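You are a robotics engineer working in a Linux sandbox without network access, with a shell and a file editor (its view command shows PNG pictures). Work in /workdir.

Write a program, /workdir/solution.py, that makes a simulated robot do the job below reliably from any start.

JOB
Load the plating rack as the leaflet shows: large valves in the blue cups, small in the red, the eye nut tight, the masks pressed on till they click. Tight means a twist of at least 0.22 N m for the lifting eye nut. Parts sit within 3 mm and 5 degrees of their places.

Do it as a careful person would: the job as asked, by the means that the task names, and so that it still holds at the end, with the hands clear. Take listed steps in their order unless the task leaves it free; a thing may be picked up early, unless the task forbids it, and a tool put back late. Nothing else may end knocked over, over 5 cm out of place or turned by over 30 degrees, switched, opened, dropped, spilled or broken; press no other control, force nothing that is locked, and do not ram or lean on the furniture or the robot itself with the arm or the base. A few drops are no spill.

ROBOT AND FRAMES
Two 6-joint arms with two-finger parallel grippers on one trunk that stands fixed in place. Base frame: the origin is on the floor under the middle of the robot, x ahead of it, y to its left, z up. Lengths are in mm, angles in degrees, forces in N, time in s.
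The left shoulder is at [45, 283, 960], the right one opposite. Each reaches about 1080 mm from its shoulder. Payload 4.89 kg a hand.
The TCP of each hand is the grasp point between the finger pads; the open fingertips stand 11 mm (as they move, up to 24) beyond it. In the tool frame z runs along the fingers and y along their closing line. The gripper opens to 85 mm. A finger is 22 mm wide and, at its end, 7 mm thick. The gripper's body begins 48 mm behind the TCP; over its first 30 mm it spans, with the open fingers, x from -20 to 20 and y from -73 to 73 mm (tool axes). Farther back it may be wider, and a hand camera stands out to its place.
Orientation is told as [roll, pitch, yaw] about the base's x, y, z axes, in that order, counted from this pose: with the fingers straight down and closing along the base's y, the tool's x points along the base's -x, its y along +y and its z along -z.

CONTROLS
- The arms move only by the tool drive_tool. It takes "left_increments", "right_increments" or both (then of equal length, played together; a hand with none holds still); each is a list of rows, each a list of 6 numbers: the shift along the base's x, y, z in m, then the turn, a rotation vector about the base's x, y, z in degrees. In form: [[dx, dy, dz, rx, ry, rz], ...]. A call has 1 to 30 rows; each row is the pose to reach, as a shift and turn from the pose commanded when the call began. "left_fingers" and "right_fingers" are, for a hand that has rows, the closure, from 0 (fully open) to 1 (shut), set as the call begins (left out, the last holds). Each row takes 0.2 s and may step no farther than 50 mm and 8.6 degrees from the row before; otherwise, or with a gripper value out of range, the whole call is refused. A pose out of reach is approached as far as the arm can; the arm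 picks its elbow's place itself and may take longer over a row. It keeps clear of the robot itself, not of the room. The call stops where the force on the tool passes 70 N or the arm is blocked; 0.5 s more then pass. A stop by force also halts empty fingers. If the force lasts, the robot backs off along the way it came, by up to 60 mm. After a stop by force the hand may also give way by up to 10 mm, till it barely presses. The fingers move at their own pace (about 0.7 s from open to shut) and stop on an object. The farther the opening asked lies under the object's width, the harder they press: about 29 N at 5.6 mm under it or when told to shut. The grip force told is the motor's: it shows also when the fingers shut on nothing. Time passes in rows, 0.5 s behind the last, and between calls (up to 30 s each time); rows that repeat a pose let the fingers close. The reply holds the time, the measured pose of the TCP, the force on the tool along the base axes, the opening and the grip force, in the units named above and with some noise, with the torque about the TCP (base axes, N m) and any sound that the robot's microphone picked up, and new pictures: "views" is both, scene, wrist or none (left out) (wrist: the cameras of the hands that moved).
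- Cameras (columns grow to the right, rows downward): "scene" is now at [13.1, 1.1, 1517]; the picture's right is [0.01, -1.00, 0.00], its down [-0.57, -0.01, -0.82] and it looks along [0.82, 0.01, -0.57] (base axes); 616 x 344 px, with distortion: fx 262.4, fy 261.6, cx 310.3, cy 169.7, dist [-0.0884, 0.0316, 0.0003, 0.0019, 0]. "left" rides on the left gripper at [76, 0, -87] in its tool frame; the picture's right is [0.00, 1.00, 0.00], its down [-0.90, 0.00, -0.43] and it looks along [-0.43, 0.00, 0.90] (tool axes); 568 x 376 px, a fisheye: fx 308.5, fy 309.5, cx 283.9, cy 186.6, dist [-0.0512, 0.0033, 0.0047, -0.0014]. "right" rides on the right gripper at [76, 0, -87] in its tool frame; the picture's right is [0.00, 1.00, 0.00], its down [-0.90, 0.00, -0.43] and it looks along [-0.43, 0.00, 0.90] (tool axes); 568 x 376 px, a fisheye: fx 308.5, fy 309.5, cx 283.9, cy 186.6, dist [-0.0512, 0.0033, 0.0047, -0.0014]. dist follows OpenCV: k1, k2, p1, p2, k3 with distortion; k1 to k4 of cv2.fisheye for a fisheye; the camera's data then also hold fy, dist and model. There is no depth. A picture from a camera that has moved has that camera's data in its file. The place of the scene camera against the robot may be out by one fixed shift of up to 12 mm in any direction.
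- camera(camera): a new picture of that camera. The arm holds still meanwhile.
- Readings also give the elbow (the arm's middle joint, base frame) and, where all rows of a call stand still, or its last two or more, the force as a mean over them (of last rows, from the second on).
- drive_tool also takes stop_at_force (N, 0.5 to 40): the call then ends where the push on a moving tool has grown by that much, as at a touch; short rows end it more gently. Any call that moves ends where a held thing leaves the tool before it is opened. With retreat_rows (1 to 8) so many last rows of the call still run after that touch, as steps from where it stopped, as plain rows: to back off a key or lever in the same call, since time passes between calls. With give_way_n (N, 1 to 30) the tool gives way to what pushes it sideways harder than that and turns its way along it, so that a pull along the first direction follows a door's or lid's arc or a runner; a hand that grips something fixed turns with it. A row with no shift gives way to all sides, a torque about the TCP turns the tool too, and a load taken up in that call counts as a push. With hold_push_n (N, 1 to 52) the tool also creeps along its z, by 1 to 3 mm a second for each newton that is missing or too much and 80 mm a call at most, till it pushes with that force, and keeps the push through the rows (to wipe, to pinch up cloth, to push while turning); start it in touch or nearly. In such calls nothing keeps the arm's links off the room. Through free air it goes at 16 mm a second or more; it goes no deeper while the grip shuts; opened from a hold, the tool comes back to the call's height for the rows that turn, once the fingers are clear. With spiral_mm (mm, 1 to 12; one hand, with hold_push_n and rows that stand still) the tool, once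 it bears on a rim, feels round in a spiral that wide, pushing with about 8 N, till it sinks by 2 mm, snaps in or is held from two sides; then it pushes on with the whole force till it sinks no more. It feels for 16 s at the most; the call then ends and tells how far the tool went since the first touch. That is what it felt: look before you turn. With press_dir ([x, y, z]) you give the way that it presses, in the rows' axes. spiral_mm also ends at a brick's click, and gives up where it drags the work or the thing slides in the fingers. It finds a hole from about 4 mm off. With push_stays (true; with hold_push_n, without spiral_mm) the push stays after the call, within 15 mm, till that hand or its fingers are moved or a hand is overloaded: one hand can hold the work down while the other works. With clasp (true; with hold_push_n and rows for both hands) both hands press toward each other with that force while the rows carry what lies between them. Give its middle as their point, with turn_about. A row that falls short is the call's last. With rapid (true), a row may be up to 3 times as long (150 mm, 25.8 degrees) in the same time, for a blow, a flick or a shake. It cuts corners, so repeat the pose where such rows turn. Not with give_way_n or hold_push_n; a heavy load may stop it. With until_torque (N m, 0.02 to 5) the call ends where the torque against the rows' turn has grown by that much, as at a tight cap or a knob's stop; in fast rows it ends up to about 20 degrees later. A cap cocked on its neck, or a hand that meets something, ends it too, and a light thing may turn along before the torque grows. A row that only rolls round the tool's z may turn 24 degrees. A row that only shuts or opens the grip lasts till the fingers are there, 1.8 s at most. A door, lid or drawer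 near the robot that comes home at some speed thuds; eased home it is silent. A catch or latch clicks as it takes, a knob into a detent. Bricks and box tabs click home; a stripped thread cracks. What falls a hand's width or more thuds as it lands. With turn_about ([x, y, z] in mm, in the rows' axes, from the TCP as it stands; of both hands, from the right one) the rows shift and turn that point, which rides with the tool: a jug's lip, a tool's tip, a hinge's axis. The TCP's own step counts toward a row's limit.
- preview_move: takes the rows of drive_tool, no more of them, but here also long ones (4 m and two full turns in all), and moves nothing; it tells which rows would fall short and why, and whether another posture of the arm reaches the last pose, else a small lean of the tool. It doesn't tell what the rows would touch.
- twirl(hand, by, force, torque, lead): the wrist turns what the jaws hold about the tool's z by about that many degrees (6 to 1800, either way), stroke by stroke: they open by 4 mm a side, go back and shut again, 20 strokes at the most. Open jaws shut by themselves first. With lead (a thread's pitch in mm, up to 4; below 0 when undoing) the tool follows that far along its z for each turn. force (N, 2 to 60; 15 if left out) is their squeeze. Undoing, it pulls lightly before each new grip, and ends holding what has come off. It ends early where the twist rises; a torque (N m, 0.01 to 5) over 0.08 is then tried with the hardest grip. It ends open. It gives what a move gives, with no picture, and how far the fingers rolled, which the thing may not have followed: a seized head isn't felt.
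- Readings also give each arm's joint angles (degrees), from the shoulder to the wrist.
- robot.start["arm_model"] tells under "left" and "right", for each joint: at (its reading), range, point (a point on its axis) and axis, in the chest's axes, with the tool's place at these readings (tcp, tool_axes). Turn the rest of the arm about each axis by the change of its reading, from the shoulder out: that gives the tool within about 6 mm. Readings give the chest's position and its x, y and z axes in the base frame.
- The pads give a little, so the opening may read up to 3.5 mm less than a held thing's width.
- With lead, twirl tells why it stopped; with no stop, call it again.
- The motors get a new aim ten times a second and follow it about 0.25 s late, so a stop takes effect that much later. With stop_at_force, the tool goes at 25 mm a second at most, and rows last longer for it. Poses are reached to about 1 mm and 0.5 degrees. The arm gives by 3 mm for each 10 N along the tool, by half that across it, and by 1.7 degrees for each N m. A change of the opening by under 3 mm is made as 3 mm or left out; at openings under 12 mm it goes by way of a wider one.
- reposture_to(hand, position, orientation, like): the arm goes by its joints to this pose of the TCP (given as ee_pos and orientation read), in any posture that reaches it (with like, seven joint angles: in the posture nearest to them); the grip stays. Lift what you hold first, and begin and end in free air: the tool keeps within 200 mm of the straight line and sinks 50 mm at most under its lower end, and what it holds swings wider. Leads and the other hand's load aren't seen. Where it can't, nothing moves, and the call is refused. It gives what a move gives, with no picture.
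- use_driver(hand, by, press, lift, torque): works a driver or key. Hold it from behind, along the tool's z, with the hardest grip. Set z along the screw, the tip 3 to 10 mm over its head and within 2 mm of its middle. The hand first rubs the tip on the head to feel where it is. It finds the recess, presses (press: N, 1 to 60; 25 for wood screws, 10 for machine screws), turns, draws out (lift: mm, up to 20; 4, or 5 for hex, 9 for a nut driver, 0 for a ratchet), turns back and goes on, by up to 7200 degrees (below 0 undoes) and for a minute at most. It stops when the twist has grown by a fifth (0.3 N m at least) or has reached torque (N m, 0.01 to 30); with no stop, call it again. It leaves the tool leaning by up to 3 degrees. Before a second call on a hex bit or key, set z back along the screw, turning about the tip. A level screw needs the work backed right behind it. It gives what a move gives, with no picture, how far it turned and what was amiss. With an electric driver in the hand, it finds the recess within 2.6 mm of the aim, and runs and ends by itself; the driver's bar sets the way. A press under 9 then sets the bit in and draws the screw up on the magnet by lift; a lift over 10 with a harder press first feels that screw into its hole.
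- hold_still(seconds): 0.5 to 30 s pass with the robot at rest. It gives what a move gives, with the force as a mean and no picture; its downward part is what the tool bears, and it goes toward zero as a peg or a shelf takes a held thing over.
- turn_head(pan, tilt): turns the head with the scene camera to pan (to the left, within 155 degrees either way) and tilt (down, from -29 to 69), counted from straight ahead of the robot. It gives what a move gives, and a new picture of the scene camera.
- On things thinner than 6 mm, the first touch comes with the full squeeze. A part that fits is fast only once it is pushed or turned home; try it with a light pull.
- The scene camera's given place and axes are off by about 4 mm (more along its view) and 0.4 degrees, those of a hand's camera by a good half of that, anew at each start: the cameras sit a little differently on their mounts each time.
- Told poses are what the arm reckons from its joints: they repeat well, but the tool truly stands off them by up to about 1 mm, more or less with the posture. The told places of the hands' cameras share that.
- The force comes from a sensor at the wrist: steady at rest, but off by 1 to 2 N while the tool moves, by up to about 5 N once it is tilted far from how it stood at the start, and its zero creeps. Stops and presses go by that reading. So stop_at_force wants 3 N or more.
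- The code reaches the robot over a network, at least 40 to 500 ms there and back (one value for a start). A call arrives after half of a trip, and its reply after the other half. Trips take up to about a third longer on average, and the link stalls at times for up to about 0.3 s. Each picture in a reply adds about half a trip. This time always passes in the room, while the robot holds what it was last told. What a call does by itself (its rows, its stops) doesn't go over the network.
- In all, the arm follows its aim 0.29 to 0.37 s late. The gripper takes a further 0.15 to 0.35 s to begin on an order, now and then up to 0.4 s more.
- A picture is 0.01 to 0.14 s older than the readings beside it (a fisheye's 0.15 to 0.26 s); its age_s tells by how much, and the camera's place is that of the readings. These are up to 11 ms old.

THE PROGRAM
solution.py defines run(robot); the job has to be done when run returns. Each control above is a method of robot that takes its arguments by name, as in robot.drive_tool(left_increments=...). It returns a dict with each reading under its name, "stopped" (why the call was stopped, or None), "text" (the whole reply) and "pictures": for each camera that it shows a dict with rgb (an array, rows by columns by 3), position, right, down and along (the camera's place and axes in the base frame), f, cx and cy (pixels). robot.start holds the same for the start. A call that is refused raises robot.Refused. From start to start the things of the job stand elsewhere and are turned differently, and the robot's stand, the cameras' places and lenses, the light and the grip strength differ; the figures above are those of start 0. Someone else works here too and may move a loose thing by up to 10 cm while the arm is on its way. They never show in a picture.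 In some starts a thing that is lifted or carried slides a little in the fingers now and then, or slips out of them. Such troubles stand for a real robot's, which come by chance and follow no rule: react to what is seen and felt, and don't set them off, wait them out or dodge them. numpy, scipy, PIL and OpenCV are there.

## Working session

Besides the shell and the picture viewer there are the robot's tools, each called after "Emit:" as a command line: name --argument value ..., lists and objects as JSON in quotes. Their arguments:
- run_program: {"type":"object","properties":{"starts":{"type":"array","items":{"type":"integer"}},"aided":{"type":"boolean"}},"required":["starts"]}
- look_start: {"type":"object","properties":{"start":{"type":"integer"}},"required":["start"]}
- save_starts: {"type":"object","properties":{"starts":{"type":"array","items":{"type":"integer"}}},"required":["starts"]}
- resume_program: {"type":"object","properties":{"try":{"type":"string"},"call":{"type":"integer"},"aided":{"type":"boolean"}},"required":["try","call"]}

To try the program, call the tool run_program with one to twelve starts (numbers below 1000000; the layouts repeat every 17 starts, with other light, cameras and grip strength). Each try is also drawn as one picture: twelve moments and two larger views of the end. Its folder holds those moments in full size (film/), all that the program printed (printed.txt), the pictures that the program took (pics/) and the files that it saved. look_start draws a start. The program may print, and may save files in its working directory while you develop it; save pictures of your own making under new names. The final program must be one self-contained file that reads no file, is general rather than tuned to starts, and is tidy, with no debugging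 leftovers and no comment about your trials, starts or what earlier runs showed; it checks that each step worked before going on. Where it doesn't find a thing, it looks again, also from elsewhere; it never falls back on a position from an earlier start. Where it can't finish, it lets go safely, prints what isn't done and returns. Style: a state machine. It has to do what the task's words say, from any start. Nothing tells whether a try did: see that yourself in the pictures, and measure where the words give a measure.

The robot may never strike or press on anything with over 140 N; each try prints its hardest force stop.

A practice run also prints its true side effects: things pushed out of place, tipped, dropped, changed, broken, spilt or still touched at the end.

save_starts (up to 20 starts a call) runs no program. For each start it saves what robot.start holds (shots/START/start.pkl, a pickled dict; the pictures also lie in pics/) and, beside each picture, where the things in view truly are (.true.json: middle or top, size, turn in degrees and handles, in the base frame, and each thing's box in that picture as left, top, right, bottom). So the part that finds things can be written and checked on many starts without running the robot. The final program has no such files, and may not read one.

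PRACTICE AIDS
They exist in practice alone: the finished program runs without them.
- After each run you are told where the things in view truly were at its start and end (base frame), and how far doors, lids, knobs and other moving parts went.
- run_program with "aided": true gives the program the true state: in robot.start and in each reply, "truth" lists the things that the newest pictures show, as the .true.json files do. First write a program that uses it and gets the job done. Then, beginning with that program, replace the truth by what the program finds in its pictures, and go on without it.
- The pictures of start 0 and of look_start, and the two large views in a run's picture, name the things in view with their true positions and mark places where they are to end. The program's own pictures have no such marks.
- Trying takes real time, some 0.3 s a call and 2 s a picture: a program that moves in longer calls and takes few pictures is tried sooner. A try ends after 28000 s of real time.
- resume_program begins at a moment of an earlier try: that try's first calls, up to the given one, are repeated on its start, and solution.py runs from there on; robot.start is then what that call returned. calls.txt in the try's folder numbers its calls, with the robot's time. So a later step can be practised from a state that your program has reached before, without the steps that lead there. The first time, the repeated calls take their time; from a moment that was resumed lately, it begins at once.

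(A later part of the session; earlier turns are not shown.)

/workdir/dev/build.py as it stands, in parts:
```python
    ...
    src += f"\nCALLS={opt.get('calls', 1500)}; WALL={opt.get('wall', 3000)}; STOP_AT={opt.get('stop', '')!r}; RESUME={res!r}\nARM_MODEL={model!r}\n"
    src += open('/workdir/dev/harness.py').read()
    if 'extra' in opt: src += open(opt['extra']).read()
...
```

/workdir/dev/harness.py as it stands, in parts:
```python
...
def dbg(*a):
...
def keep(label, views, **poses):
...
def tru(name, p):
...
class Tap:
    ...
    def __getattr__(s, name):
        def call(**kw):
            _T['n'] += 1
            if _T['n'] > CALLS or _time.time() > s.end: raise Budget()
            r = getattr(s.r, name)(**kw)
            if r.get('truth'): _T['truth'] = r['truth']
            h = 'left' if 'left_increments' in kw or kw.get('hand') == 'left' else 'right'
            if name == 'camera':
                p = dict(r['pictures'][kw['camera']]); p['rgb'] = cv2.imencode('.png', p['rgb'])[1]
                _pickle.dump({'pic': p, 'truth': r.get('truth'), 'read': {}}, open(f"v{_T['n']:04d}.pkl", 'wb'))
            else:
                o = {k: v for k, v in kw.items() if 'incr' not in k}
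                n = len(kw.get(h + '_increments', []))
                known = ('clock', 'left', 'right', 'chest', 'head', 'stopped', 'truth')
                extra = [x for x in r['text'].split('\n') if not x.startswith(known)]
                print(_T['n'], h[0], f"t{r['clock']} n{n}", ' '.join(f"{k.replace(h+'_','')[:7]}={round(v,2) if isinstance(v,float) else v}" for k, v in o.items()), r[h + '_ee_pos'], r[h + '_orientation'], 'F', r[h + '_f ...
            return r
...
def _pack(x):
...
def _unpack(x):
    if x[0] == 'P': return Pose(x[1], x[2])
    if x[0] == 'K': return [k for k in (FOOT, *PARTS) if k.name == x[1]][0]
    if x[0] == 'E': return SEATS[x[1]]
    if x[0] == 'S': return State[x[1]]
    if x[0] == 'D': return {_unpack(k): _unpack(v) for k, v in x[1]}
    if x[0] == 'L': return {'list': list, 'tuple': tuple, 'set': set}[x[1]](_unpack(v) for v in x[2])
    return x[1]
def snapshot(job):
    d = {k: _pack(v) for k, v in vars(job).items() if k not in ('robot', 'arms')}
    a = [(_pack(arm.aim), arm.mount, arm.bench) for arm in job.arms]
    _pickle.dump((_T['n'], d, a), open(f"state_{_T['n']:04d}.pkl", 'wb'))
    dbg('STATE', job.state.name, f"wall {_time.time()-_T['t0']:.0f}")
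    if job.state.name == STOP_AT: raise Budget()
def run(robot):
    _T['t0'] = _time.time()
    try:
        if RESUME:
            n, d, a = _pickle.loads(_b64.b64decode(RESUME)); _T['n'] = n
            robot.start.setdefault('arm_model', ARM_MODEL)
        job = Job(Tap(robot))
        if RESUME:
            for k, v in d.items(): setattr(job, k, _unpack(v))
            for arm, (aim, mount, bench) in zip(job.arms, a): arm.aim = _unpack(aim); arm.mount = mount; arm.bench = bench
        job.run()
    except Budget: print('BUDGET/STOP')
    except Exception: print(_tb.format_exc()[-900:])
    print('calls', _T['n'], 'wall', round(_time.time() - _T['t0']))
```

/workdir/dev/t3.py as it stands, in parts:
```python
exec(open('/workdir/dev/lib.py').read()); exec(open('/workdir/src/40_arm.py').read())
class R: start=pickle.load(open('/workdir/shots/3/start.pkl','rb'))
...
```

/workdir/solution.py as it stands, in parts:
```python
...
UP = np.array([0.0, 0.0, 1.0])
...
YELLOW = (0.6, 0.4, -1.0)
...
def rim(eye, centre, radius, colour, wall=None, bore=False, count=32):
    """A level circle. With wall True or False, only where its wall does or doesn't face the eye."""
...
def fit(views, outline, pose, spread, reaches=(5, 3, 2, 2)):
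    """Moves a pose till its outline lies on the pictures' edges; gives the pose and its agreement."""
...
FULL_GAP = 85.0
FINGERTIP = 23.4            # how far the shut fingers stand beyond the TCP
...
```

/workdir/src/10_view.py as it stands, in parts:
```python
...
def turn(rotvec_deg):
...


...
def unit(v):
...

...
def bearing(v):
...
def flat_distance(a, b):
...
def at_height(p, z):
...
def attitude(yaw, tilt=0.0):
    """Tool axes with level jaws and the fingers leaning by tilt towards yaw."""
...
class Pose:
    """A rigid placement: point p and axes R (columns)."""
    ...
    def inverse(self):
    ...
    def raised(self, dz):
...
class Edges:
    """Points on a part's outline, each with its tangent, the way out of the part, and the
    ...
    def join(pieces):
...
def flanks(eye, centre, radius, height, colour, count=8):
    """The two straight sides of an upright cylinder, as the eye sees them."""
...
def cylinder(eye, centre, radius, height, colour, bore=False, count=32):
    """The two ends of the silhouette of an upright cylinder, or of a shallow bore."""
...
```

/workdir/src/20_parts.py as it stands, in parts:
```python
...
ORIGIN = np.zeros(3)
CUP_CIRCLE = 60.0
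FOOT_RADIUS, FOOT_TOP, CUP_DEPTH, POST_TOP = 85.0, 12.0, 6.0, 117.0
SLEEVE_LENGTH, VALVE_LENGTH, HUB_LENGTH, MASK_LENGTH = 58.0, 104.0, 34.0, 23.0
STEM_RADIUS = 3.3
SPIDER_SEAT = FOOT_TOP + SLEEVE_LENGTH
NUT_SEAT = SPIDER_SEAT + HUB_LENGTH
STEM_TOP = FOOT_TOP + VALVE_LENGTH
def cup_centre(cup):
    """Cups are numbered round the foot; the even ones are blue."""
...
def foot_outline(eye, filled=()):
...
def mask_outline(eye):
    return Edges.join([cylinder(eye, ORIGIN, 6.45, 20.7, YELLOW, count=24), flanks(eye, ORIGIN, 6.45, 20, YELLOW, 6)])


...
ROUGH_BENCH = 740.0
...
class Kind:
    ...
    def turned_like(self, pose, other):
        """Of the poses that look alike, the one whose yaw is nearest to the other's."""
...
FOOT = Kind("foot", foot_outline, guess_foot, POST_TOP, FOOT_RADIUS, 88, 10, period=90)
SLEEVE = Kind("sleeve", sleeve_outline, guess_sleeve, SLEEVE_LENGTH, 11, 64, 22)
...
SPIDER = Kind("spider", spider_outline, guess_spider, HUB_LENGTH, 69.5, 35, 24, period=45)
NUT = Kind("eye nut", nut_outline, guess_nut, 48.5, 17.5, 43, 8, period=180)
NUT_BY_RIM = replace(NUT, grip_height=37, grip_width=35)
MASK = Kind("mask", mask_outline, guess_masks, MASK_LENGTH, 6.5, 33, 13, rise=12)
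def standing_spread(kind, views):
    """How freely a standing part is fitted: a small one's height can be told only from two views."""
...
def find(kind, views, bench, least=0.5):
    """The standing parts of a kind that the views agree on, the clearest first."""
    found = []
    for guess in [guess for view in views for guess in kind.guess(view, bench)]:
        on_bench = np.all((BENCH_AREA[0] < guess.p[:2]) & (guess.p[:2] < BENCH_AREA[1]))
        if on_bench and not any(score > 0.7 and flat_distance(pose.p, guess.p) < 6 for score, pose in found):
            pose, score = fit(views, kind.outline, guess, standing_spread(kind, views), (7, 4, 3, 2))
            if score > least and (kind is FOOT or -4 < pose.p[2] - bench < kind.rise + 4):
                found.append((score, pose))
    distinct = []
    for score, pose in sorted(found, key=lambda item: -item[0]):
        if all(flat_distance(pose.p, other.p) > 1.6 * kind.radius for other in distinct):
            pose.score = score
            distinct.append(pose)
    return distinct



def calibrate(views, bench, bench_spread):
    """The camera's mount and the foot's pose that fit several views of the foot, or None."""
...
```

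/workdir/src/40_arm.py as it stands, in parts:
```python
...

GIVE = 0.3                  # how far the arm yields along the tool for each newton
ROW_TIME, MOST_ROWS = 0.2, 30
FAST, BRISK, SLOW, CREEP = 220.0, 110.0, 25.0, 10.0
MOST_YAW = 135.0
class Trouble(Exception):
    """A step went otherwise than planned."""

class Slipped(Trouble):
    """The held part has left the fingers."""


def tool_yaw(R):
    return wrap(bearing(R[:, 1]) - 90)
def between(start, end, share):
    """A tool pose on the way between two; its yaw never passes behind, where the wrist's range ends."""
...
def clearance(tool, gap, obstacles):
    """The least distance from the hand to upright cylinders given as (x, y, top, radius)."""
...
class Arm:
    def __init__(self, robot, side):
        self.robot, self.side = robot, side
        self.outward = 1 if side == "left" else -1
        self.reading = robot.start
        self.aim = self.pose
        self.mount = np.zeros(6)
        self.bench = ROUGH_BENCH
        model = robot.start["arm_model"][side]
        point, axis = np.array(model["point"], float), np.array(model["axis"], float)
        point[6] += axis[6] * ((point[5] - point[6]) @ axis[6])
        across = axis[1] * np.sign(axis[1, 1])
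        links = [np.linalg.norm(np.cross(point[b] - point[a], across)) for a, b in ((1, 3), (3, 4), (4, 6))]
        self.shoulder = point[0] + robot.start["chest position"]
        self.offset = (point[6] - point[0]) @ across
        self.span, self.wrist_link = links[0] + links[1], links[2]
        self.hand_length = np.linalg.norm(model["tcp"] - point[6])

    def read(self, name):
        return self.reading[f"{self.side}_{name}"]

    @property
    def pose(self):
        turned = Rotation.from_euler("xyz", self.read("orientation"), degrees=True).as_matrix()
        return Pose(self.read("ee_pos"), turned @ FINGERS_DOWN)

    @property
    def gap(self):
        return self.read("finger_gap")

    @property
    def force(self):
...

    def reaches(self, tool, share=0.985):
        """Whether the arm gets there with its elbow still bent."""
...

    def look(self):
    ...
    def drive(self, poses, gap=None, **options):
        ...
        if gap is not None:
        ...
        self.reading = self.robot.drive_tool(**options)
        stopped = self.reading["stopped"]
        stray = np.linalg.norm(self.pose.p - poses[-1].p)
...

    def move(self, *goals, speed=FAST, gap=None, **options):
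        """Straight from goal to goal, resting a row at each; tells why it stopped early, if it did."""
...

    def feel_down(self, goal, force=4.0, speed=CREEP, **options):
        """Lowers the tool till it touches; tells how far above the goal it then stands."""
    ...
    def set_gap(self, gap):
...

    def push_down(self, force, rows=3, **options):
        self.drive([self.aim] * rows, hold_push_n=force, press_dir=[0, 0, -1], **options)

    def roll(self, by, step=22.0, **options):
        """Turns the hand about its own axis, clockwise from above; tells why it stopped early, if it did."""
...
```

View /workdir/pics/a.png

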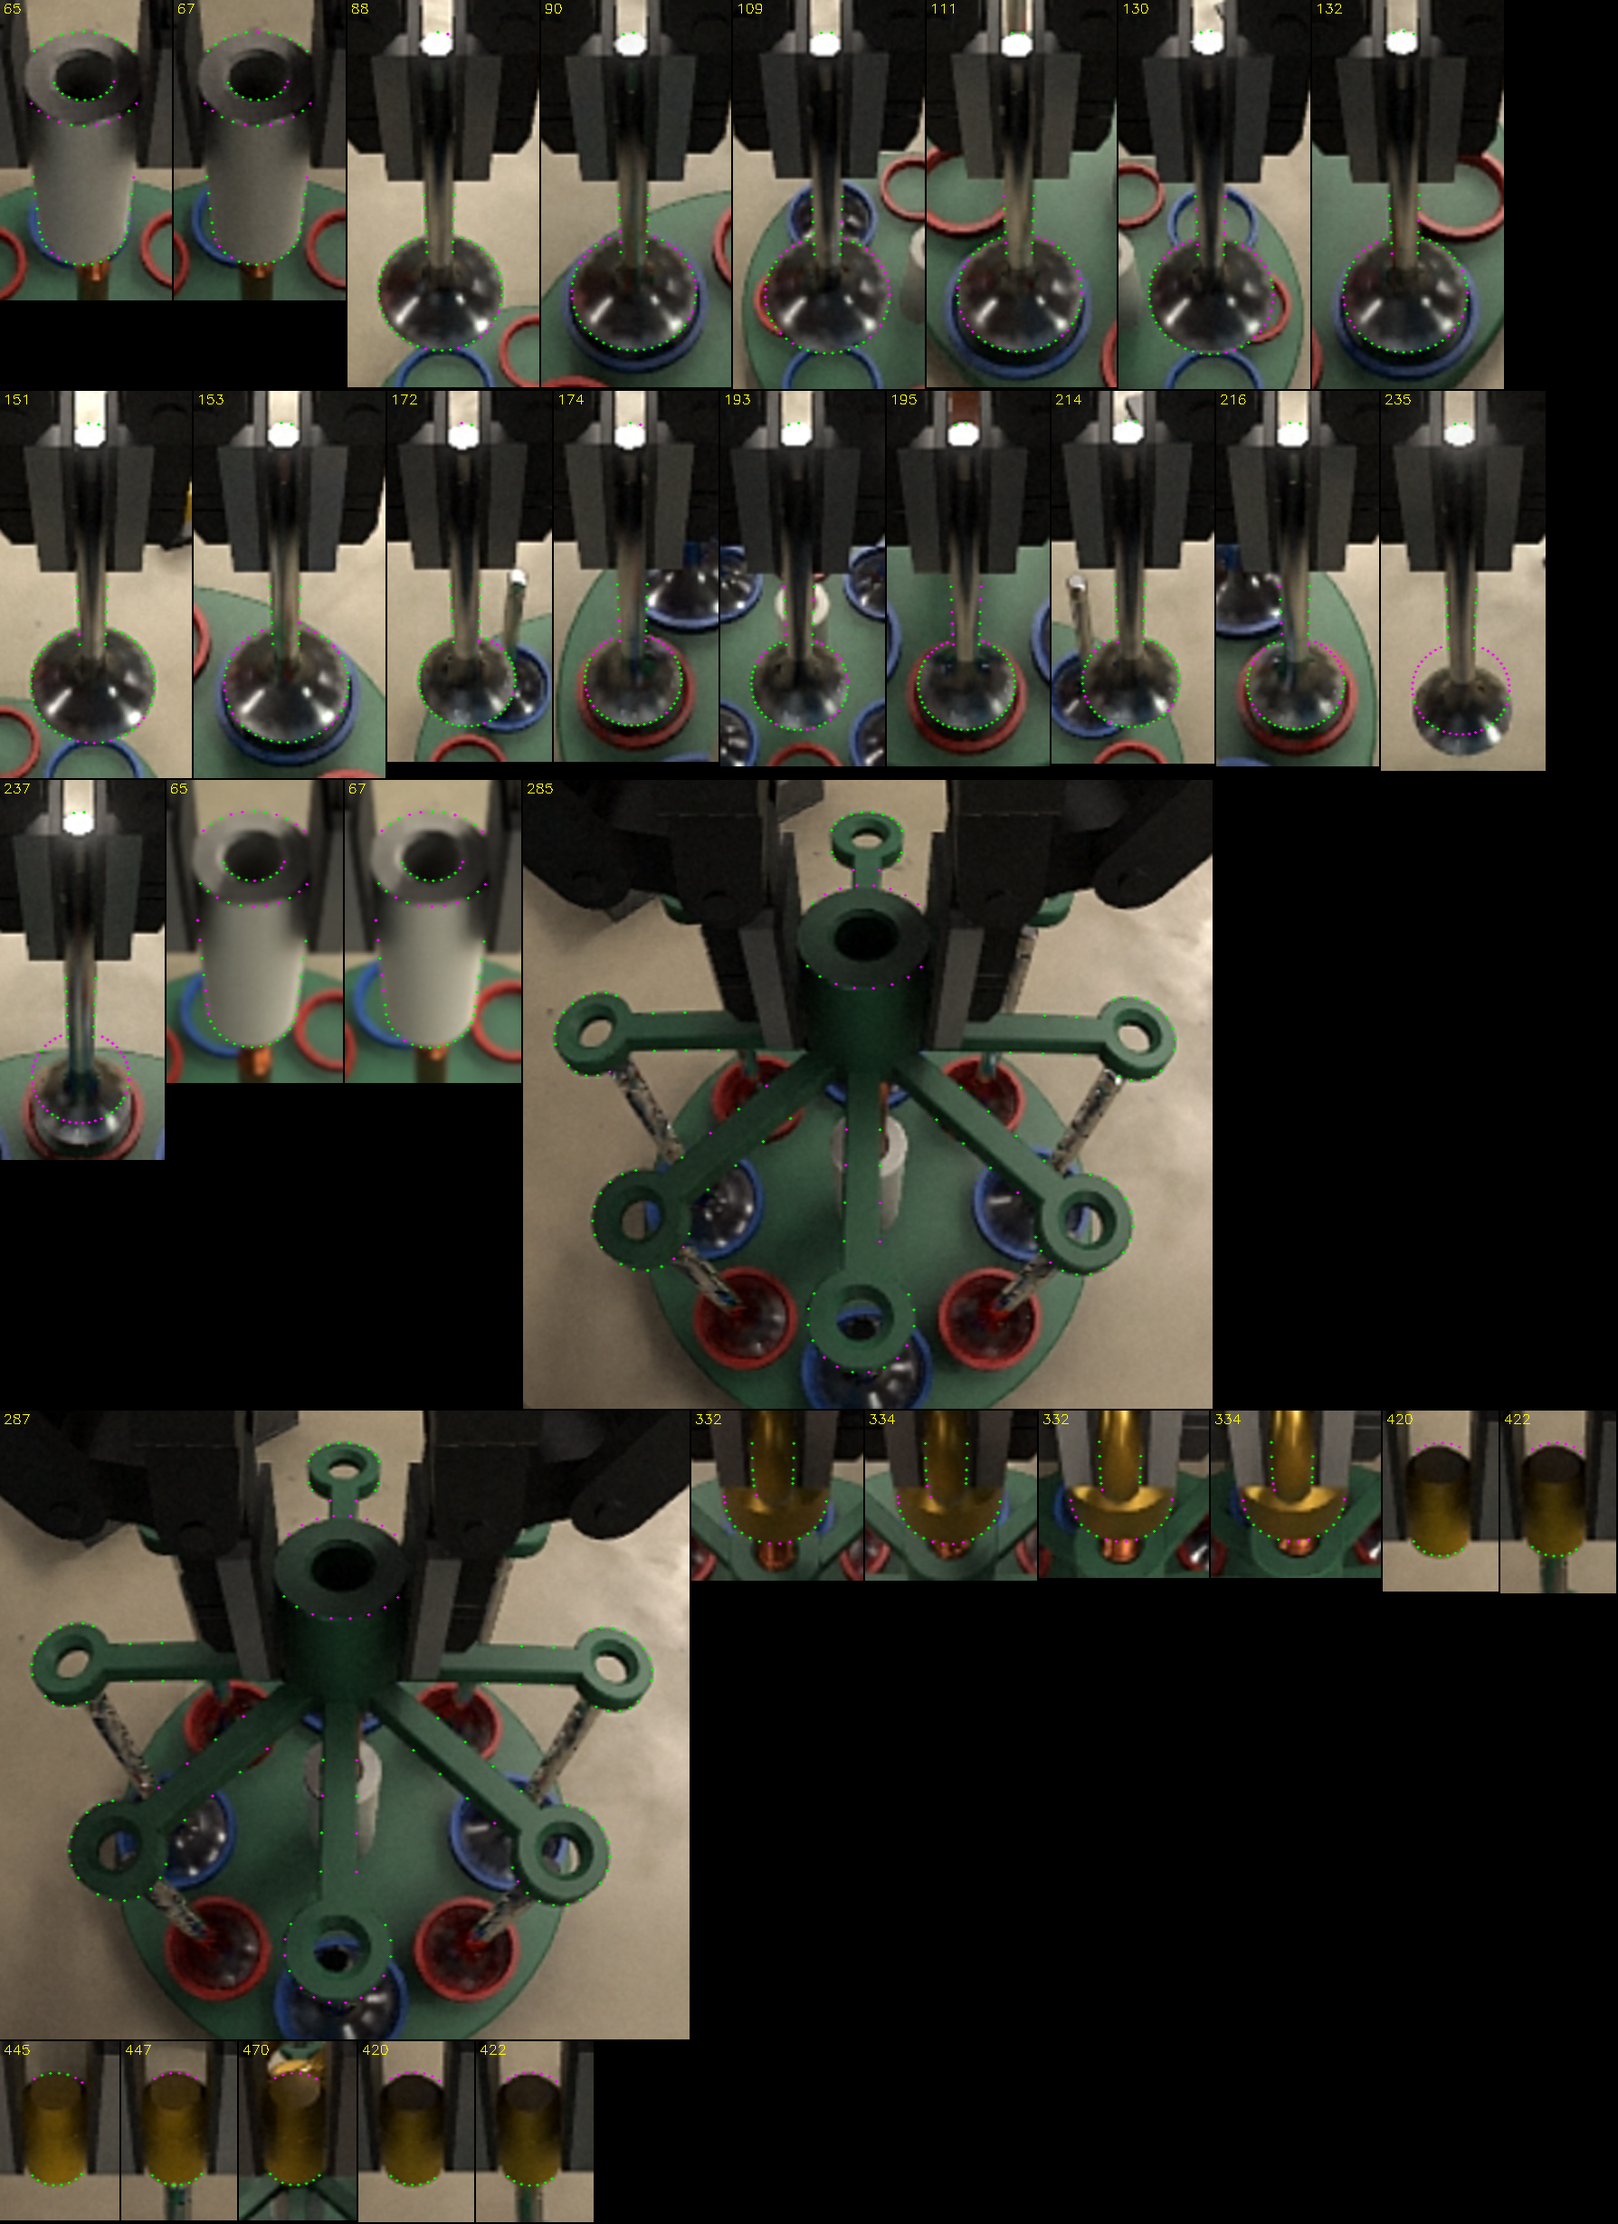

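```bash
cd /workdir; cp -r src dev/src_old1; python - <<'E'
p='src/40_arm.py'; s=open(p).read()
s=s.replace("GIVE = 0.3                  # how far the arm yields along the tool for each newton","GIVE = 0.5                  # how far the commanded pose runs ahead of the tool for each newton of a push")
s=s.replace('''        self.bench = ROUGH_BENCH
''','''        self.bench = ROUGH_BENCH
        self.kind = self.held = None    # the part in the fingers and its pose in the tool's frame
        self.clicked = False
''')
s=s.replace('''    def reaches(self''','''    @property
    def twist(self):
        return self.read("ft_torque")[2]

    def reaches(self''')
a=s.index("        stopped = self.reading[\"stopped\"]"); b=s.index("    def move(")
s=s[:a]+'''        self.clicked |= any(sound in str(self.reading.get("heard")) for sound in ("snap", "click"))
        stopped, end = self.reading["stopped"], poses[-1]
        if self.kind and ("left the tool" in str(stopped) or self.gap < self.kind.grip_width - 4):
            self.aim, self.kind = self.pose, None
            raise Trouble("the part has slipped out of the fingers")
        if stopped and ("limit" in stopped or not {"stop_at_force", "until_torque", "spiral_mm"} & set(options)):
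            self.aim = self.pose
            raise Trouble(stopped)
        stray = np.linalg.norm(self.pose.p - end.p)
        if "hold_push_n" in options:
            self.aim = Pose(at_height(self.pose.p if "spiral_mm" in options else end.p,
                                      self.pose.p[2] - GIVE * self.force[2]), end.R)
            if stopped and "until_torque" in options:
                self.aim.R = attitude(tool_yaw(self.pose.R))
        elif stopped:
            way = unit(end.p - self.aim.p)
            self.aim = Pose(self.aim.p + way * (way @ (self.pose.p - self.aim.p)), end.R)
        elif stray > 12:
            self.aim = self.pose
            raise Trouble("the arm fell short of its aim")
        elif len(poses) > 1 and np.linalg.norm(self.force) < 3.5:
            self.aim = between(end, self.pose, 1.0 if stray > 1.2 else 0.5)
        else:
            self.aim = end
        return stopped

'''+s[b:]
s=s.replace('''

class Slipped(Trouble):
    """The held part has left the fingers."""
''','')
s=s.replace('''    def push_down(''','''    def release(self, gap):
        self.kind = None
        self.set_gap(gap)

    def push_down(''')
open(p,'w').write(s)
p='src/20_parts.py'; s=open(p).read()
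s=s.replace('''    return Edges.join([cylinder(eye, ORIGIN, 6.45, 20.7, YELLOW, count=24), flanks(eye, ORIGIN, 6.45, 20, YELLOW, 6)])''',
'''    return Edges.join([rim(eye, ORIGIN, 6.45, YELLOW, True, count=24), flanks(eye, ORIGIN, 6.45, 20, YELLOW, 6),
                       rim(eye, 20.7 * UP, 6.45, None, False, count=24)])''')
s=s.replace("    return distinct\n\n\n\n","    return distinct\n\n\n")
open(p,'w').write(s)
E
cat > src/50_job.py <<'E'
# ---------------------------------------------------------------- the job

WORK_PLACE = np.array([690.0, 0.0])     # near enough for both hands to work there with upright fingers
SIDE_PLACES = np.array([[675.0, 200.0], [675.0, 300.0], [675.0, 400.0], [610.0, 250.0]])
PARK = np.array([560.0, 400.0, 1040.0])
STATIONS = ([(830, 320, 15), (830, 210, 15)], [(640, 150, 0), (640, 270, 0)], [(800, 470, 15), (860, 120, 15)])
TRAVEL_HEIGHT = 200.0                   # of an empty hand's TCP over the bench
OPENING = 16.0                          # how much wider than a part the fingers come and go
EYE_OPENING = 48.0                      # lets the fingers turn round the eye nut's ring
MOST_TILT = 20
NUDGES = [(0, 0), (1.2, 0), (-1.2, 0), (0, 1.1), (0, -1.1), (2.4, 0), (-2.4, 0)]
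TIGHT_TORQUE = 0.33                     # the twist asked for, with a margin for the thread's friction
MOST_SETBACKS = 6                       # at any one step


@dataclass(frozen=True)
class Seat:
    """Where a part belongs on the rack."""
    kind: Kind
    height: float
    entry: float            # how far above its seat the part first meets the rack
    cup: int = None

    @property
    def pose(self):
        return Pose(at_height(ORIGIN if self.cup is None else cup_centre(self.cup), self.height))


SLEEVE_SEAT = Seat(SLEEVE, FOOT_TOP, POST_TOP - FOOT_TOP)
VALVE_SEATS = [Seat(kind, FOOT_TOP, CUP_DEPTH, cup)
               for first, kind in enumerate((LARGE_VALVE, SMALL_VALVE)) for cup in range(first, 8, 2)]
HUB_SEAT = Seat(SPIDER, SPIDER_SEAT, POST_TOP - SPIDER_SEAT)
EYE_SEAT = Seat(NUT, NUT_SEAT, POST_TOP - NUT_SEAT)
MASK_SEATS = [Seat(MASK, STEM_TOP - 16, 16, cup) for cup in range(8)]
SEATS = [SLEEVE_SEAT, *VALVE_SEATS, HUB_SEAT, EYE_SEAT, *MASK_SEATS]
PARTS = (SLEEVE, LARGE_VALVE, SMALL_VALVE, SPIDER, NUT, MASK)


class State(Enum):
    FETCH_FOOT = auto()
    CALIBRATE = auto()
    PICK = auto()
    PLACE = auto()
    TIGHTEN = auto()
    PRESS = auto()
    CHECK = auto()
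    RECOVER = auto()
    FINISH = auto()
    DONE = auto()


class Job:
    def __init__(self, robot):
        self.robot = robot
        self.arms = [Arm(robot, "right"), Arm(robot, "left")]
        self.arm = self.arms[0]         # the one at work
        self.state = State.FETCH_FOOT
        self.setbacks = 0
        self.calibrated = False
        self.foot = None
        self.eye = None                 # the nut's pose on the foot, once its thread has caught
        self.seated = []
        self.loose = {kind: [] for kind in PARTS}

    def run(self):
        steps = {State.FETCH_FOOT: self.fetch_foot, State.CALIBRATE: self.calibrate_hands, State.PICK: self.pick,
                 State.PLACE: self.place, State.TIGHTEN: self.tighten, State.PRESS: self.press,
                 State.CHECK: self.check, State.RECOVER: self.recover, State.FINISH: self.finish}
        while self.state is not State.DONE:
            snapshot(self)  #dbg
            try:
                self.state = steps[self.state]()
            except (Trouble, self.robot.Refused) as trouble:
                print(f"{self.state.name}: {trouble}")
                dbg('TROUBLE', self.state.name, trouble)  #dbg
                self.setbacks += 1
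                self.state = (State.RECOVER if self.setbacks <= MOST_SETBACKS else
                              State.FINISH if self.setbacks <= MOST_SETBACKS + 2 else State.DONE)
        missing = [seat.kind.name for seat in SEATS if seat not in self.seated]
        print(f"Not done: {', '.join(missing)}." if missing else "The rack is loaded.")

    @property
    def seat(self):
        """The first open seat in the leaflet's order."""
        return next((seat for seat in SEATS if seat not in self.seated), None)

    # ---- getting about

    def arm_for(self, point):
        return min(self.arms, key=lambda arm: flat_distance(arm.shoulder, point))

    def park(self, arm):
        parked = Pose(PARK * [1, arm.outward, 1], attitude(0))
        if np.linalg.norm(arm.aim.p - parked.p) > 10:
            self.cross(arm, parked, TRAVEL_HEIGHT, FULL_GAP)

    def cross(self, arm, goal, height, gap=None):
        """Up, over and down to the goal, passing at least height over the bench."""
        level = arm.bench + height
        if arm.aim.p[2] < level - 1:
            arm.move(Pose(at_height(arm.aim.p, level), arm.aim.R), speed=BRISK)
        arm.move(Pose(at_height(goal.p, max(level, goal.p[2])), goal.R), gap=gap)
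        if goal.p[2] < level:
            arm.move(goal, speed=BRISK)

    def travel(self, arm, goal, gap=FULL_GAP):
        for other in self.arms:
            if other is not arm:
                self.park(other)
        self.cross(arm, goal, TRAVEL_HEIGHT, gap)

    # ---- finding things

    def station_views(self, arm, station):
        views = []
        for x, y, tilt in station:
            self.travel(arm, Pose([x, arm.outward * y, arm.bench + 235], attitude(0, tilt)))
            views.append(arm.look())
        return views

    def find_foot(self, arm, near):
        for station in ([(near[0] - 70, arm.outward * near[1] + 60, 5)], *STATIONS):
            found = find(FOOT, self.station_views(arm, station), arm.bench, 0.3)
            if found:
                return found[0]
        raise Trouble("the rack's foot is not to be seen")

    def survey(self, arm, station):
        """Adds what one hand sees from a station to the loose parts."""
        views = self.station_views(arm, station)
        keep('survey', views)  #dbg
        for kind in PARTS:
            for pose in find(kind, views, arm.bench):
                known = self.loose[kind] + (self.loose[LARGE_VALVE] if kind is SMALL_VALVE else [])
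                if (flat_distance(pose.p, self.foot.p) > FOOT_RADIUS
                        and all(flat_distance(pose.p, other.p) > 1.6 * kind.radius for other in known)):
                    self.loose[kind].append(pose)
                    dbg('  found', kind.name, pose, pose.score, tru(kind.name.split()[-1], pose.p))  #dbg

    def seek(self, kind):
        for station in STATIONS:
            for arm in self.arms if kind in (LARGE_VALVE, SMALL_VALVE) else self.arms[::-1]:
                if self.loose[kind]:
                    break
                self.survey(self.arms[arm is self.arms[0]], station)
        if not self.loose[kind]:
            raise Trouble(f"no {kind.name} is to be seen")
        return self.loose[kind].pop(0)

    def obstacles(self, but):
        things = [(*pose.p[:2], pose.p[2] + kind.height, STEM_RADIUS if kind.height == VALVE_LENGTH else kind.radius)
                  for kind in PARTS for pose in self.loose[kind] if flat_distance(pose.p, but.p) > 8]
        if self.calibrated:
            things.append((*self.foot.p[:2], self.foot.p[2] + POST_TOP, CUP_CIRCLE + 7))
        return things

    def grasp_attitude(self, arm, kind, pose):
        """The most upright hand that reaches a part and keeps clear of its neighbours, or None."""
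        radial = bearing(pose.p - arm.shoulder)
        yaws = [radial + by for by in range(-90, 91, 15)]
        if kind in (NUT, NUT_BY_RIM):
            yaws = [pose.yaw + by + (90 if kind is NUT else 0) for by in (0, 180)]
        grip, obstacles = pose.p + kind.grip_height * UP, self.obstacles(pose)
        options = []
        for yaw in (wrap(yaw) for yaw in yaws if abs(wrap(yaw)) < MOST_YAW):
            for tilt in range(0, 1 if kind is NUT else 56, 5):
                R = attitude(yaw, tilt)
                for share, cost in ((0.985, 0), (0.996, 25)):
                    if all(arm.reaches(Pose(grip + up * UP, R), share) for up in (0, 40 if tilt > MOST_TILT else 140)):
                        room = clearance(Pose(grip, R), kind.grip_width + OPENING, obstacles)
                        options.append((cost + tilt + 0.03 * abs(yaw - radial) + 6 * max(0, 6 - room), yaw, tilt))
        dbg('attitude', np.array(min(options, default=0)))  #dbg
        return attitude(*min(options)[1:]) if options else None

    def lifted_clear(self, tool, pose):
        """The tool pose raised till the open hand clears what stands about."""
        obstacles = self.obstacles(pose)
        return next(tool.raised(up) for up in range(0, 300, 10) if clearance(tool.raised(up), FULL_GAP, obstacles) > 10)

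    def close_look(self, arm, kind, pose):
        """Two looks from near by; gives the part's pose with the hand standing over it."""
        for _ in range(3):
            R = self.grasp_attitude(arm, NUT_BY_RIM if kind is NUT else kind, pose)
            if R is None:
                raise Trouble(f"the {kind.name} is out of reach")
            hover = Pose(pose.p + (kind.height + 10) * UP - 38 * R[:, 2], R)
            back = unit(at_height(arm.shoulder - pose.p, 0))
            aside = Pose(hover.p + 60 * R[:, 1] * np.sign(R[1, 1] * arm.outward) + 20 * UP + 15 * back, R)
            self.travel(arm, self.lifted_clear(aside, pose))
            views = [arm.look()]
            arm.move(self.lifted_clear(hover, pose), speed=BRISK)
            views.append(arm.look())
            seen, score = fit(views, kind.outline, pose, standing_spread(kind, views), (7, 4, 3, 2, 2))
            dbg('close', kind.name, seen, score, tru(kind.name.split()[-1], seen.p))  #dbg
            keep('close ' + kind.name, views, part=seen)  #dbg
            if kind is SMALL_VALVE and fit(views, LARGE_VALVE.outline, seen, [2, 2, 1, 0, 0, 0])[1] > score:
                raise Trouble("the valve is a large one")
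            if score > (0.3 if kind is FOOT else 0.45) and flat_distance(seen.p, pose.p) < 15:
                return seen
            found = find(kind, views, arm.bench)
            if not found:
                break
            pose = min(found, key=lambda other: flat_distance(other.p, pose.p))
        raise Trouble(f"the {kind.name} is not where it was")

    def sight_foot(self, arm, view):
        filled = [seat.cup for seat in self.seated]
        foot = Pose(at_height(self.foot.p, arm.bench), turn(self.foot.yaw * UP))
        foot, score = fit([view], lambda eye: foot_outline(eye, filled), foot, [9, 9, 0.5, 0, 0, 20])
        dbg('foot', foot, score)  #dbg
        if score < 0.35:
            raise Trouble("the rack is not where it was")
        self.foot = foot

    def sight_held(self, arm, view):
        kind = arm.kind
        spread = [0.4, 0.4, 0.2, 0.7, 0.7, 4 if kind.period else 0]
        seen, score = fit([view], kind.outline, view.tool @ arm.held, spread, (4, 3, 2, 2), kind.grip_height)
        dbg('held', kind.name, seen, 'shift', seen.p - (view.tool @ arm.held).p, score, tru(kind.name.split()[-1], seen.p))  #dbg
        keep('held ' + kind.name, [view], part=seen, foot=self.foot)  #dbg
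        arm.held = view.tool.inverse() @ seen

    def shows_seated(self, arm, seat):
        """Whether a look from where the hand stands shows the part in its seat."""
        view = arm.look()
        self.sight_foot(arm, view)
        wanted = self.foot @ seat.pose
        outline = stem_outline if seat in VALVE_SEATS else seat.kind.outline
        seen, score = fit([view], outline, wanted, [1, 1, 0, 0, 0, 3 if seat.kind.period else 0])
        dbg('seated', seat.kind.name, seen, 'off', seen.p - wanted.p, score, tru(seat.kind.name.split()[-1], seen.p))  #dbg
        keep('seated ' + seat.kind.name, [view], part=seen, foot=self.foot)  #dbg
        return score > 0.45 and flat_distance(seen.p, wanted.p) < 2.5

    def is_seated(self, arm, seat):
        """Looks at a seat from two sides; a part with a free top is also felt for."""
        top = self.foot.place(seat.pose.p + seat.kind.height * UP)
        for yaw in (0, 60):
            self.travel(arm, Pose(top + 50 * UP, attitude(arm.outward * yaw)))
            if self.shows_seated(arm, seat):
                return True
        return seat.cup is not None and abs(self.touch(arm, top)) < 2.5

    # ---- handling

    def touch(self, arm, top):
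        """Feels with the shut fingertips how far above this point a top lies."""
        goal = Pose(top + FINGERTIP * UP, attitude(tool_yaw(arm.aim.R)))
        arm.move(goal.raised(22), gap=0, speed=BRISK)
        over = arm.feel_down(goal.raised(-6), 5, CREEP) - 6
        dbg('touch', over, arm.force)  #dbg
        arm.move(goal.raised(max(over, 0) + 22), speed=BRISK)
        return over

    def grasp(self, arm, kind, pose):
        """Takes a standing part that the hand has just looked at."""
        R = self.grasp_attitude(arm, kind, pose)
        if R is None:
            raise Trouble(f"the {kind.name} is out of reach")
        over = Pose(pose.p + (kind.height + 30) * UP, R)
        arm.move(Pose(at_height(over.p, max(over.p[2], arm.aim.p[2])), R), over, speed=BRISK,
                 gap=kind.grip_width + OPENING * (2 if kind is FOOT else 1))
        if arm.feel_down(Pose(pose.p + kind.grip_height * UP, R), 7, SLOW) > 2:
            raise Trouble(f"the fingers met something over the {kind.name}")
        arm.set_gap(0)
        if abs(arm.gap - kind.grip_width) > 4:
            raise Trouble(f"the fingers missed the {kind.name}")
        arm.kind, arm.held, arm.clicked = kind, arm.pose.inverse() @ pose, False
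        arm.held.p[1] = 0
        arm.move(arm.aim.raised(16), speed=SLOW)

    def let_go(self, arm):
        kind = arm.kind
        arm.release(kind.grip_width + OPENING)
        arm.move(arm.aim.raised(kind.height - kind.grip_height + 32), speed=60)

    def set_down(self, arm):
        """Lowers the held part onto the bench below it and lets go; gives its pose."""
        part = arm.aim @ arm.held
        goal = arm.aim.raised(arm.bench - part.p[2])
        if part.p[2] > arm.bench + 20:
            arm.move(goal.raised(16), speed=70, **({"stop_at_force": 12} if self.state is not State.PICK else {}))
        arm.feel_down(goal.raised(-4), 12 if arm.kind is FOOT else 4, 15)
        self.let_go(arm)
        return Pose(at_height(part.p, arm.bench), turn(part.yaw * UP))

    def set_aside(self, arm):
        """Stands the held part on a free spot of the bench; gives its pose."""
        part = arm.aim @ arm.held
        obstacles = self.obstacles(part)
        spot = max(SIDE_PLACES * [1, arm.outward], key=lambda spot: min(
            [45] + [flat_distance(spot, thing) - thing[3] - arm.kind.radius for thing in obstacles]))
        goal = Pose(at_height(spot, arm.bench), turn(part.yaw * UP)) @ arm.held.inverse()
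        tallest = max([top for _, y, top, _ in obstacles if y * arm.outward > 110], default=0)
        level = max(tallest + 12, arm.bench + 45) + goal.p[2] - arm.bench
        if flat_distance(part.p, self.foot.p) < FOOT_RADIUS + arm.kind.radius + 20:
            level = max(level, self.clear_of_rack + goal.p[2])
            arm.move(Pose(at_height(arm.aim.p, level), arm.aim.R), speed=40)
        else:
            back = arm.aim.p + 25 * unit(at_height(goal.p - arm.aim.p, 0))
            arm.move(arm.aim.raised(20), Pose(at_height(back, max(level, back[2] + 20)), arm.aim.R), speed=70)
        arm.move(Pose(at_height(goal.p, level), goal.R), speed=150)
        return self.set_down(arm)

    def free_hand(self, arm):
        """Puts down what the hand holds and takes the hand away."""
        if arm.kind is FOOT:
            self.set_down(arm)
        elif arm.kind and (arm.clicked or arm.kind is NUT and self.eye):
            self.let_go(arm)
        elif arm.kind:
            self.set_aside(arm)
        elif arm.gap < 60 and arm.aim.p[2] < arm.bench + TRAVEL_HEIGHT - 1:
            arm.set_gap(arm.gap + 10)
        self.park(arm)

    # ---- fitting parts to the rack

    @property
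    def clear_of_rack(self):
        """How high over the bench a part passes the rack."""
        return (NUT_SEAT + NUT.height if self.eye else POST_TOP) + 14

    def tool_at(self, arm, seat):
        """The tool pose that has the held part in its seat."""
        yaw = -20 * arm.outward
        if seat.kind is NUT:
            yaw = 110
        elif seat.kind is MASK:
            yaw = wrap(self.foot.yaw + 45 * seat.cup - 15, 180) + 15
        upright = Pose(ORIGIN, turn((yaw - tool_yaw(arm.held.R.T)) * UP))
        goal = self.foot @ seat.pose
        if seat.kind is SPIDER:
            upright = SPIDER.turned_like(Pose(ORIGIN, goal.R), upright)
        return Pose(goal.p, upright.R) @ arm.held.inverse()

    def bring(self, arm, seat):
        """Carries the held part to just over its seat; gives the tool pose that seats it."""
        over = self.clear_of_rack - seat.height
        above = self.tool_at(arm, seat).raised(over)
        self.cross(arm, above, above.p[2] - arm.bench)
        for heights in ((over, seat.entry + 8), ()):
            view = arm.look()
            self.sight_foot(arm, view)
            self.sight_held(arm, view)
            goal = self.tool_at(arm, seat)
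            if heights:
                arm.move(*map(goal.raised, heights), speed=70)
        return goal

    def approach(self, arm, seat, goal):
        arm.move(goal.raised(seat.entry + 3), speed=SLOW)
        arm.aim = arm.pose

    def slide_onto_post(self, arm, seat, goal):
        self.approach(arm, seat, goal)
        for _ in range(4):
            short = arm.feel_down(goal.raised(-2), 5, 16) - 2
            dbg('short', short, 'off', arm.pose.p - goal.p, arm.force, arm.read('ft_torque'))  #dbg
            if short < 12:
                return
            arm.push_down(8, spiral_mm=2)
            goal = Pose(at_height(arm.pose.p, goal.p[2]), goal.R)
        raise Trouble(f"the {seat.kind.name} does not go onto the post")

    def feel_into_seat(self, arm, seat, goal):
        for nudge in NUDGES:
            nudged = Pose(at_height(goal.place([*nudge, 0]), goal.p[2]), goal.R)
            self.approach(arm, seat, nudged)
            arm.feel_down(nudged.raised(0 if seat.kind is MASK else -2), 12 if seat.kind is MASK else 5)
            dbg('short', arm.pose.p[2] - goal.p[2], 'off', arm.pose.p - goal.p, arm.force, arm.read('ft_torque'))  #dbg
            if arm.pose.p[2] - goal.p[2] < seat.entry / 2:
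                return
            arm.move(arm.aim.raised(4), speed=SLOW)
        raise Trouble(f"the {seat.kind.name} does not go into its seat")

    def start_thread(self, arm, goal):
        self.approach(arm, EYE_SEAT, goal)
        arm.feel_down(goal.raised(EYE_SEAT.entry - 9), 4, 6)
        dbg('nut over seat', arm.pose.p - goal.p, arm.force)  #dbg
        arm.roll(200, 12, hold_push_n=4, until_torque=0.15)
        dbg('nut over seat', arm.pose.p - goal.p, arm.force, arm.read('ft_torque'))  #dbg
        eye = self.foot.inverse() @ arm.pose @ arm.held
        if not arm.move(arm.pose.raised(5), speed=5, stop_at_force=8):
            raise Trouble("the eye nut's thread has not caught")
        self.eye = Pose(at_height(ORIGIN, eye.p[2]), turn(eye.yaw * UP))

    def grip_eye(self, arm):
        """Takes the ring of the nut on the post anew, with the hand turned back for another stroke."""
        eye = self.foot @ self.eye
        grip = Pose(eye.p + NUT.grip_height * UP, attitude(wrap(eye.yaw + 90 - 40, 180) + 40))
        if arm.kind:
            arm.release(EYE_OPENING)
            arm.move(Pose(grip.p, attitude(tool_yaw(arm.aim.R))))
            back = tool_yaw(grip.R) - tool_yaw(arm.aim.R)
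            if abs(back) > 0.5:
                arm.roll(-back)
        else:
            self.travel(arm, grip.raised(45), EYE_OPENING)
            arm.feel_down(grip, 7, SLOW)
        arm.set_gap(0)
        if abs(arm.gap - NUT.grip_width) > 4:
            raise Trouble("the fingers missed the eye nut's ring")
        arm.kind, arm.held = NUT, arm.pose.inverse() @ eye

    def turn_eye(self, arm, by, step, **options):
        try:
            return arm.roll(by, step, **options)
        finally:
            eye = self.foot.inverse() @ arm.pose @ arm.held
            self.eye = Pose(at_height(ORIGIN, eye.p[2]), turn(eye.yaw * UP))
            dbg('nut over seat', eye.p - EYE_SEAT.pose.p, arm.force, arm.read('ft_torque'))  #dbg

    # ---- the states

    def fetch_foot(self):
        arm = self.arms[0]
        self.park(self.arms[1])
        foot = self.close_look(arm, FOOT, self.find_foot(arm, (850, -30)))
        if flat_distance(foot.p, WORK_PLACE) > 25:
            self.grasp(arm, FOOT, foot)
            goal = Pose(at_height(WORK_PLACE, arm.aim.p[2] + 16), arm.aim.R)
            arm.move(arm.aim.raised(16), goal, goal.raised(-16), speed=75)
            foot = self.set_down(arm)
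        self.foot = foot
        return State.CALIBRATE

    def calibrate_hands(self):
        """Each hand looks at the foot from four sides and touches its post."""
        for arm in self.arms[::-1]:
            views = []
            for x, y, z, yaw in ((-25, 0, 160, 95), (-25, 0, 160, -15), (-25, 0, 160, -125), (20, 35, 160, -50)):
                goal = Pose(at_height(self.foot.p, arm.bench) + [x, arm.outward * y, z], attitude(arm.outward * yaw))
                if views:
                    arm.move(goal)
                else:
                    self.travel(arm, goal)
                views.append(arm.look())
            keep('calib', views)  #dbg
            rough = calibrate(views, arm.bench, 0)
            if rough is None:
                raise Trouble("the looks at the foot do not agree")
            over = self.touch(arm, rough[1].p + POST_TOP * UP)
            if abs(over) > 5:
                raise Trouble("the fingers missed the post")
            arm.bench = rough[1].p[2] + over
            arm.mount, self.foot = calibrate(views, arm.bench, 0) or rough
        self.calibrated, self.setbacks = True, 0
        return State.PICK

    def pick(self):
        """Takes the next part with a fairly upright hand; a far one is first set down nearer."""
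        kind = self.seat.kind
        pose = self.seek(kind)
        for _ in range(3):
            arm = self.arm = self.arm_for(pose.p)
            pose = self.close_look(arm, kind, pose)
            by_rim = kind is NUT and self.grasp_attitude(arm, kind, pose) is None
            self.grasp(arm, NUT_BY_RIM if by_rim else kind, pose)
            if not by_rim and -arm.aim.R[2, 2] > math.cos(math.radians(MOST_TILT + 2)):
                return State.PLACE
            pose = self.set_aside(arm)
        raise Trouble(f"the {kind.name} stays too far off")

    def place(self):
        arm, seat = self.arm, self.seat
        goal = self.bring(arm, seat)
        if seat.kind is NUT:
            self.start_thread(arm, goal)
            return State.TIGHTEN
        if seat.cup is None:
            self.slide_onto_post(arm, seat, goal)
        else:
            self.feel_into_seat(arm, seat, goal)
        self.let_go(arm)
        return State.PRESS if seat.kind is MASK else State.CHECK

    def tighten(self):
        """Runs the nut down in half turns, then twists it tight and feels that it sits on the hub."""
        arm = self.arm
        for _ in range(20):
            self.grip_eye(arm)
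            idle = arm.twist
            if self.turn_eye(arm, min(174, tool_yaw(arm.aim.R) + 90), 6, hold_push_n=3, until_torque=0.12):
                break
        else:
            raise Trouble("the eye nut keeps turning")
        for _ in range(15):
            self.turn_eye(arm, 2, 1)
            if arm.twist - idle > TIGHT_TORQUE:
                break
        else:
            raise Trouble("the eye nut has not come tight")
        self.let_go(arm)
        if abs(self.touch(arm, self.foot.place((NUT_SEAT + NUT.height) * UP))) > 2.5:
            raise Trouble("the eye nut does not sit on the hub")
        return self.step_done()

    def press(self):
        """Presses a mask with the shut fingertips till it clicks."""
        arm = self.arm
        if not arm.clicked:
            top = self.foot.place(self.seat.pose.p + MASK.height * UP)
            home = Pose(top + FINGERTIP * UP, attitude(tool_yaw(arm.aim.R)))
            arm.set_gap(0)
            arm.move(Pose(at_height(home.p, arm.aim.p[2]), home.R))
            arm.feel_down(home.raised(-2), 5, 15)
            dbg('mask top', arm.pose.p - home.p, arm.force)  #dbg
            for force in (22, 36, 52):
                arm.push_down(force, 6)
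                dbg('mask top', arm.pose.p - home.p, arm.force, arm.clicked)  #dbg
                if arm.clicked:
                    break
            over = arm.pose.p[2] - home.p[2]
            arm.move(home.raised(15), speed=60)
            if not arm.clicked and not -3 < over < 0.5:
                raise Trouble("the mask has not clicked home")
        return State.CHECK

    def check(self):
        arm, seat = self.arm, self.seat
        arm.move(arm.aim.raised(15), gap=FULL_GAP)
        if not (self.shows_seated(arm, seat) or self.is_seated(arm, seat)):
            raise Trouble(f"the {seat.kind.name} is not in its seat")
        return self.step_done()

    def step_done(self):
        self.seated.append(self.seat)
        self.setbacks = 0
        return State.PICK if self.seat else State.FINISH

    def recover(self):
        """Frees the hands, forgets where the loose parts were and sees how far the step has got."""
        for arm in self.arms:
            self.free_hand(arm)
        self.loose = {kind: [] for kind in PARTS}
        if not self.calibrated:
            return State.FETCH_FOOT
        if not self.seat:
            return State.FINISH
        arm, seat = self.arm, self.seat
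        self.foot = FOOT.turned_like(self.find_foot(arm, self.foot.p), self.foot)
        if seat.kind is NUT:
            return State.TIGHTEN if self.eye else State.PICK
        if not self.is_seated(arm, seat):
            return State.PICK
        return State.PRESS if seat.kind is MASK else self.step_done()

    def finish(self):
        for arm in self.arms:
            self.free_hand(arm)
        return State.DONE


def run(robot):
    Job(robot).run()
E
python - <<'E'
p='/workdir/dev/harness.py'; s=open(p).read()
s=s.replace("'read': {}}","'read': {'gap': r[kw['camera'] + '_finger_gap']} if kw['camera'] + '_finger_gap' in r else {}}")
s=s.replace("if k not in ('robot', 'arms')}","if k not in ('robot', 'arms', 'arm')}")
s=s.replace("a = [(_pack(arm.aim), arm.mount, arm.bench) for arm in job.arms]","a = [(_pack(arm.aim), arm.mount, arm.bench, _pack(arm.kind), _pack(arm.held), arm.clicked, arm is job.arm) for arm in job.arms]")
s=s.replace("for arm, (aim, mount, bench) in zip(job.arms, a): arm.aim = _unpack(aim); arm.mount = mount; arm.bench = bench",
"""for arm, (aim, mount, bench, *more) in zip(job.arms, a):
                arm.aim = _unpack(aim); arm.mount = mount; arm.bench = bench
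                if more:
                    arm.kind, arm.held, arm.clicked = _unpack(more[0]), _unpack(more[1]), more[2]
                    if more[3]: job.arm = arm""")
s=s.replace("if x[0] == 'S': return State[x[1]]","if x[0] == 'S': return State.__members__.get(x[1], State.PICK)")
s=s.replace("dbg('STATE', job.state.name,","dbg('STATE', job.state.name, len(job.seated),")
s=s.replace("if job.state.name == STOP_AT:","if STOP_AT in (job.state.name, str(len(job.seated))):")
s=s.replace("        job.run()\n","        if RESUME: patch(job)\n        job.run()\n")
s=s.replace("def run(robot):","def patch(job): pass\ndef run(robot):")
open(p,'w').write(s)
E
grep -n "Tz" runs/011_start12/log.txt | grep "until_t" | cut -c1-150 | head -14; grep -h "torque grew" runs/011_start12/calls.txt | head -2 | cut -c1-400
```

```text
54:337 r t551.0 n18 hold_pu=4 until_t=0.15 [684.3, -1.0, 896.1] [0.3, -0.1, -90.0] F [2.1, 3.8, 2.7] Tz 0.06 g 8.0 43.9 
62:343 r t563.3 n10 hold_pu=3 until_t=0.12 [684.5, -1.8, 895.7] [-0.1, 0.2, -90.0] F [1.2, 6.3, 3.0] Tz 0.06 g 8.0 44.0 
68:348 r t574.2 n10 hold_pu=3 until_t=0.12 [684.5, -2.2, 895.5] [0.0, 0.2, -90.0] F [0.8, 2.5, 2.6] Tz 0.05 g 8.0 44.8 
74:353 r t584.0 n10 hold_pu=3 until_t=0.12 [684.4, -2.4, 894.9] [0.1, 0.0, -89.9] F [1.4, 2.9, 2.2] Tz 0.05 g 8.0 43.7 
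80:358 r t595.3 n10 hold_pu=3 until_t=0.12 [684.5, -2.0, 893.9] [-0.1, -0.1, -90.2] F [1.0, 3.1, 2.6] Tz 0.06 g 8.0 42.6 
86:363 r t606.2 n10 hold_pu=3 until_t=0.12 [684.3, -2.0, 892.9] [0.0, 0.1, -90.4] F [1.2, 5.3, 2.1] Tz 0.04 g 8.0 43.4 
92:368 r t618.1 n10 hold_pu=3 until_t=0.12 [684.5, -1.6, 891.8] [0.0, 0.1, -90.5] F [1.4, 5.8, 2.2] Tz 0.04 g 8.0 44.1 
98:373 r t629.4 n10 hold_pu=3 until_t=0.12 [684.5, -2.0, 890.4] [0.0, -0.1, -90.7] F [0.7, 3.2, 3.0] Tz 0.05 g 8.0 43.9 
104:378 r t643.7 n30 hold_pu=3 until_t=0.12 [684.2, -1.7, 889.5] [0.1, 0.0, -90.6] F [0.9, 5.9, 2.6] Tz 0.06 g 8.0 43.9 
110:383 r t658.0 n30 hold_pu=3 until_t=0.12 [684.4, -2.2, 888.3] [0.0, 0.0, -90.6] F [1.1, 3.1, 3.1] Tz 0.05 g 8.0 43.9 
116:388 r t673.9 n30 hold_pu=3 until_t=0.12 [684.4, -3.0, 888.1] [0.0, 0.1, -90.7] F [4.2, 3.8, 3.1] Tz 0.06 g 8.0 43.9 
122:393 r t688.6 n30 hold_pu=3 until_t=0.12 [684.6, -2.2, 887.4] [0.2, 0.1, -90.9] F [1.3, 6.2, 3.1] Tz 0.06 g 8.0 43.5 
128:398 r t698.2 n30 hold_pu=3 until_t=0.12 [683.9, -3.9, 887.6] [0.0, -0.1, 62.6] F [0.0, 0.2, 1.1] Tz -0.11 g 8.0 43.5 stopped in row 5 (right hand)
```

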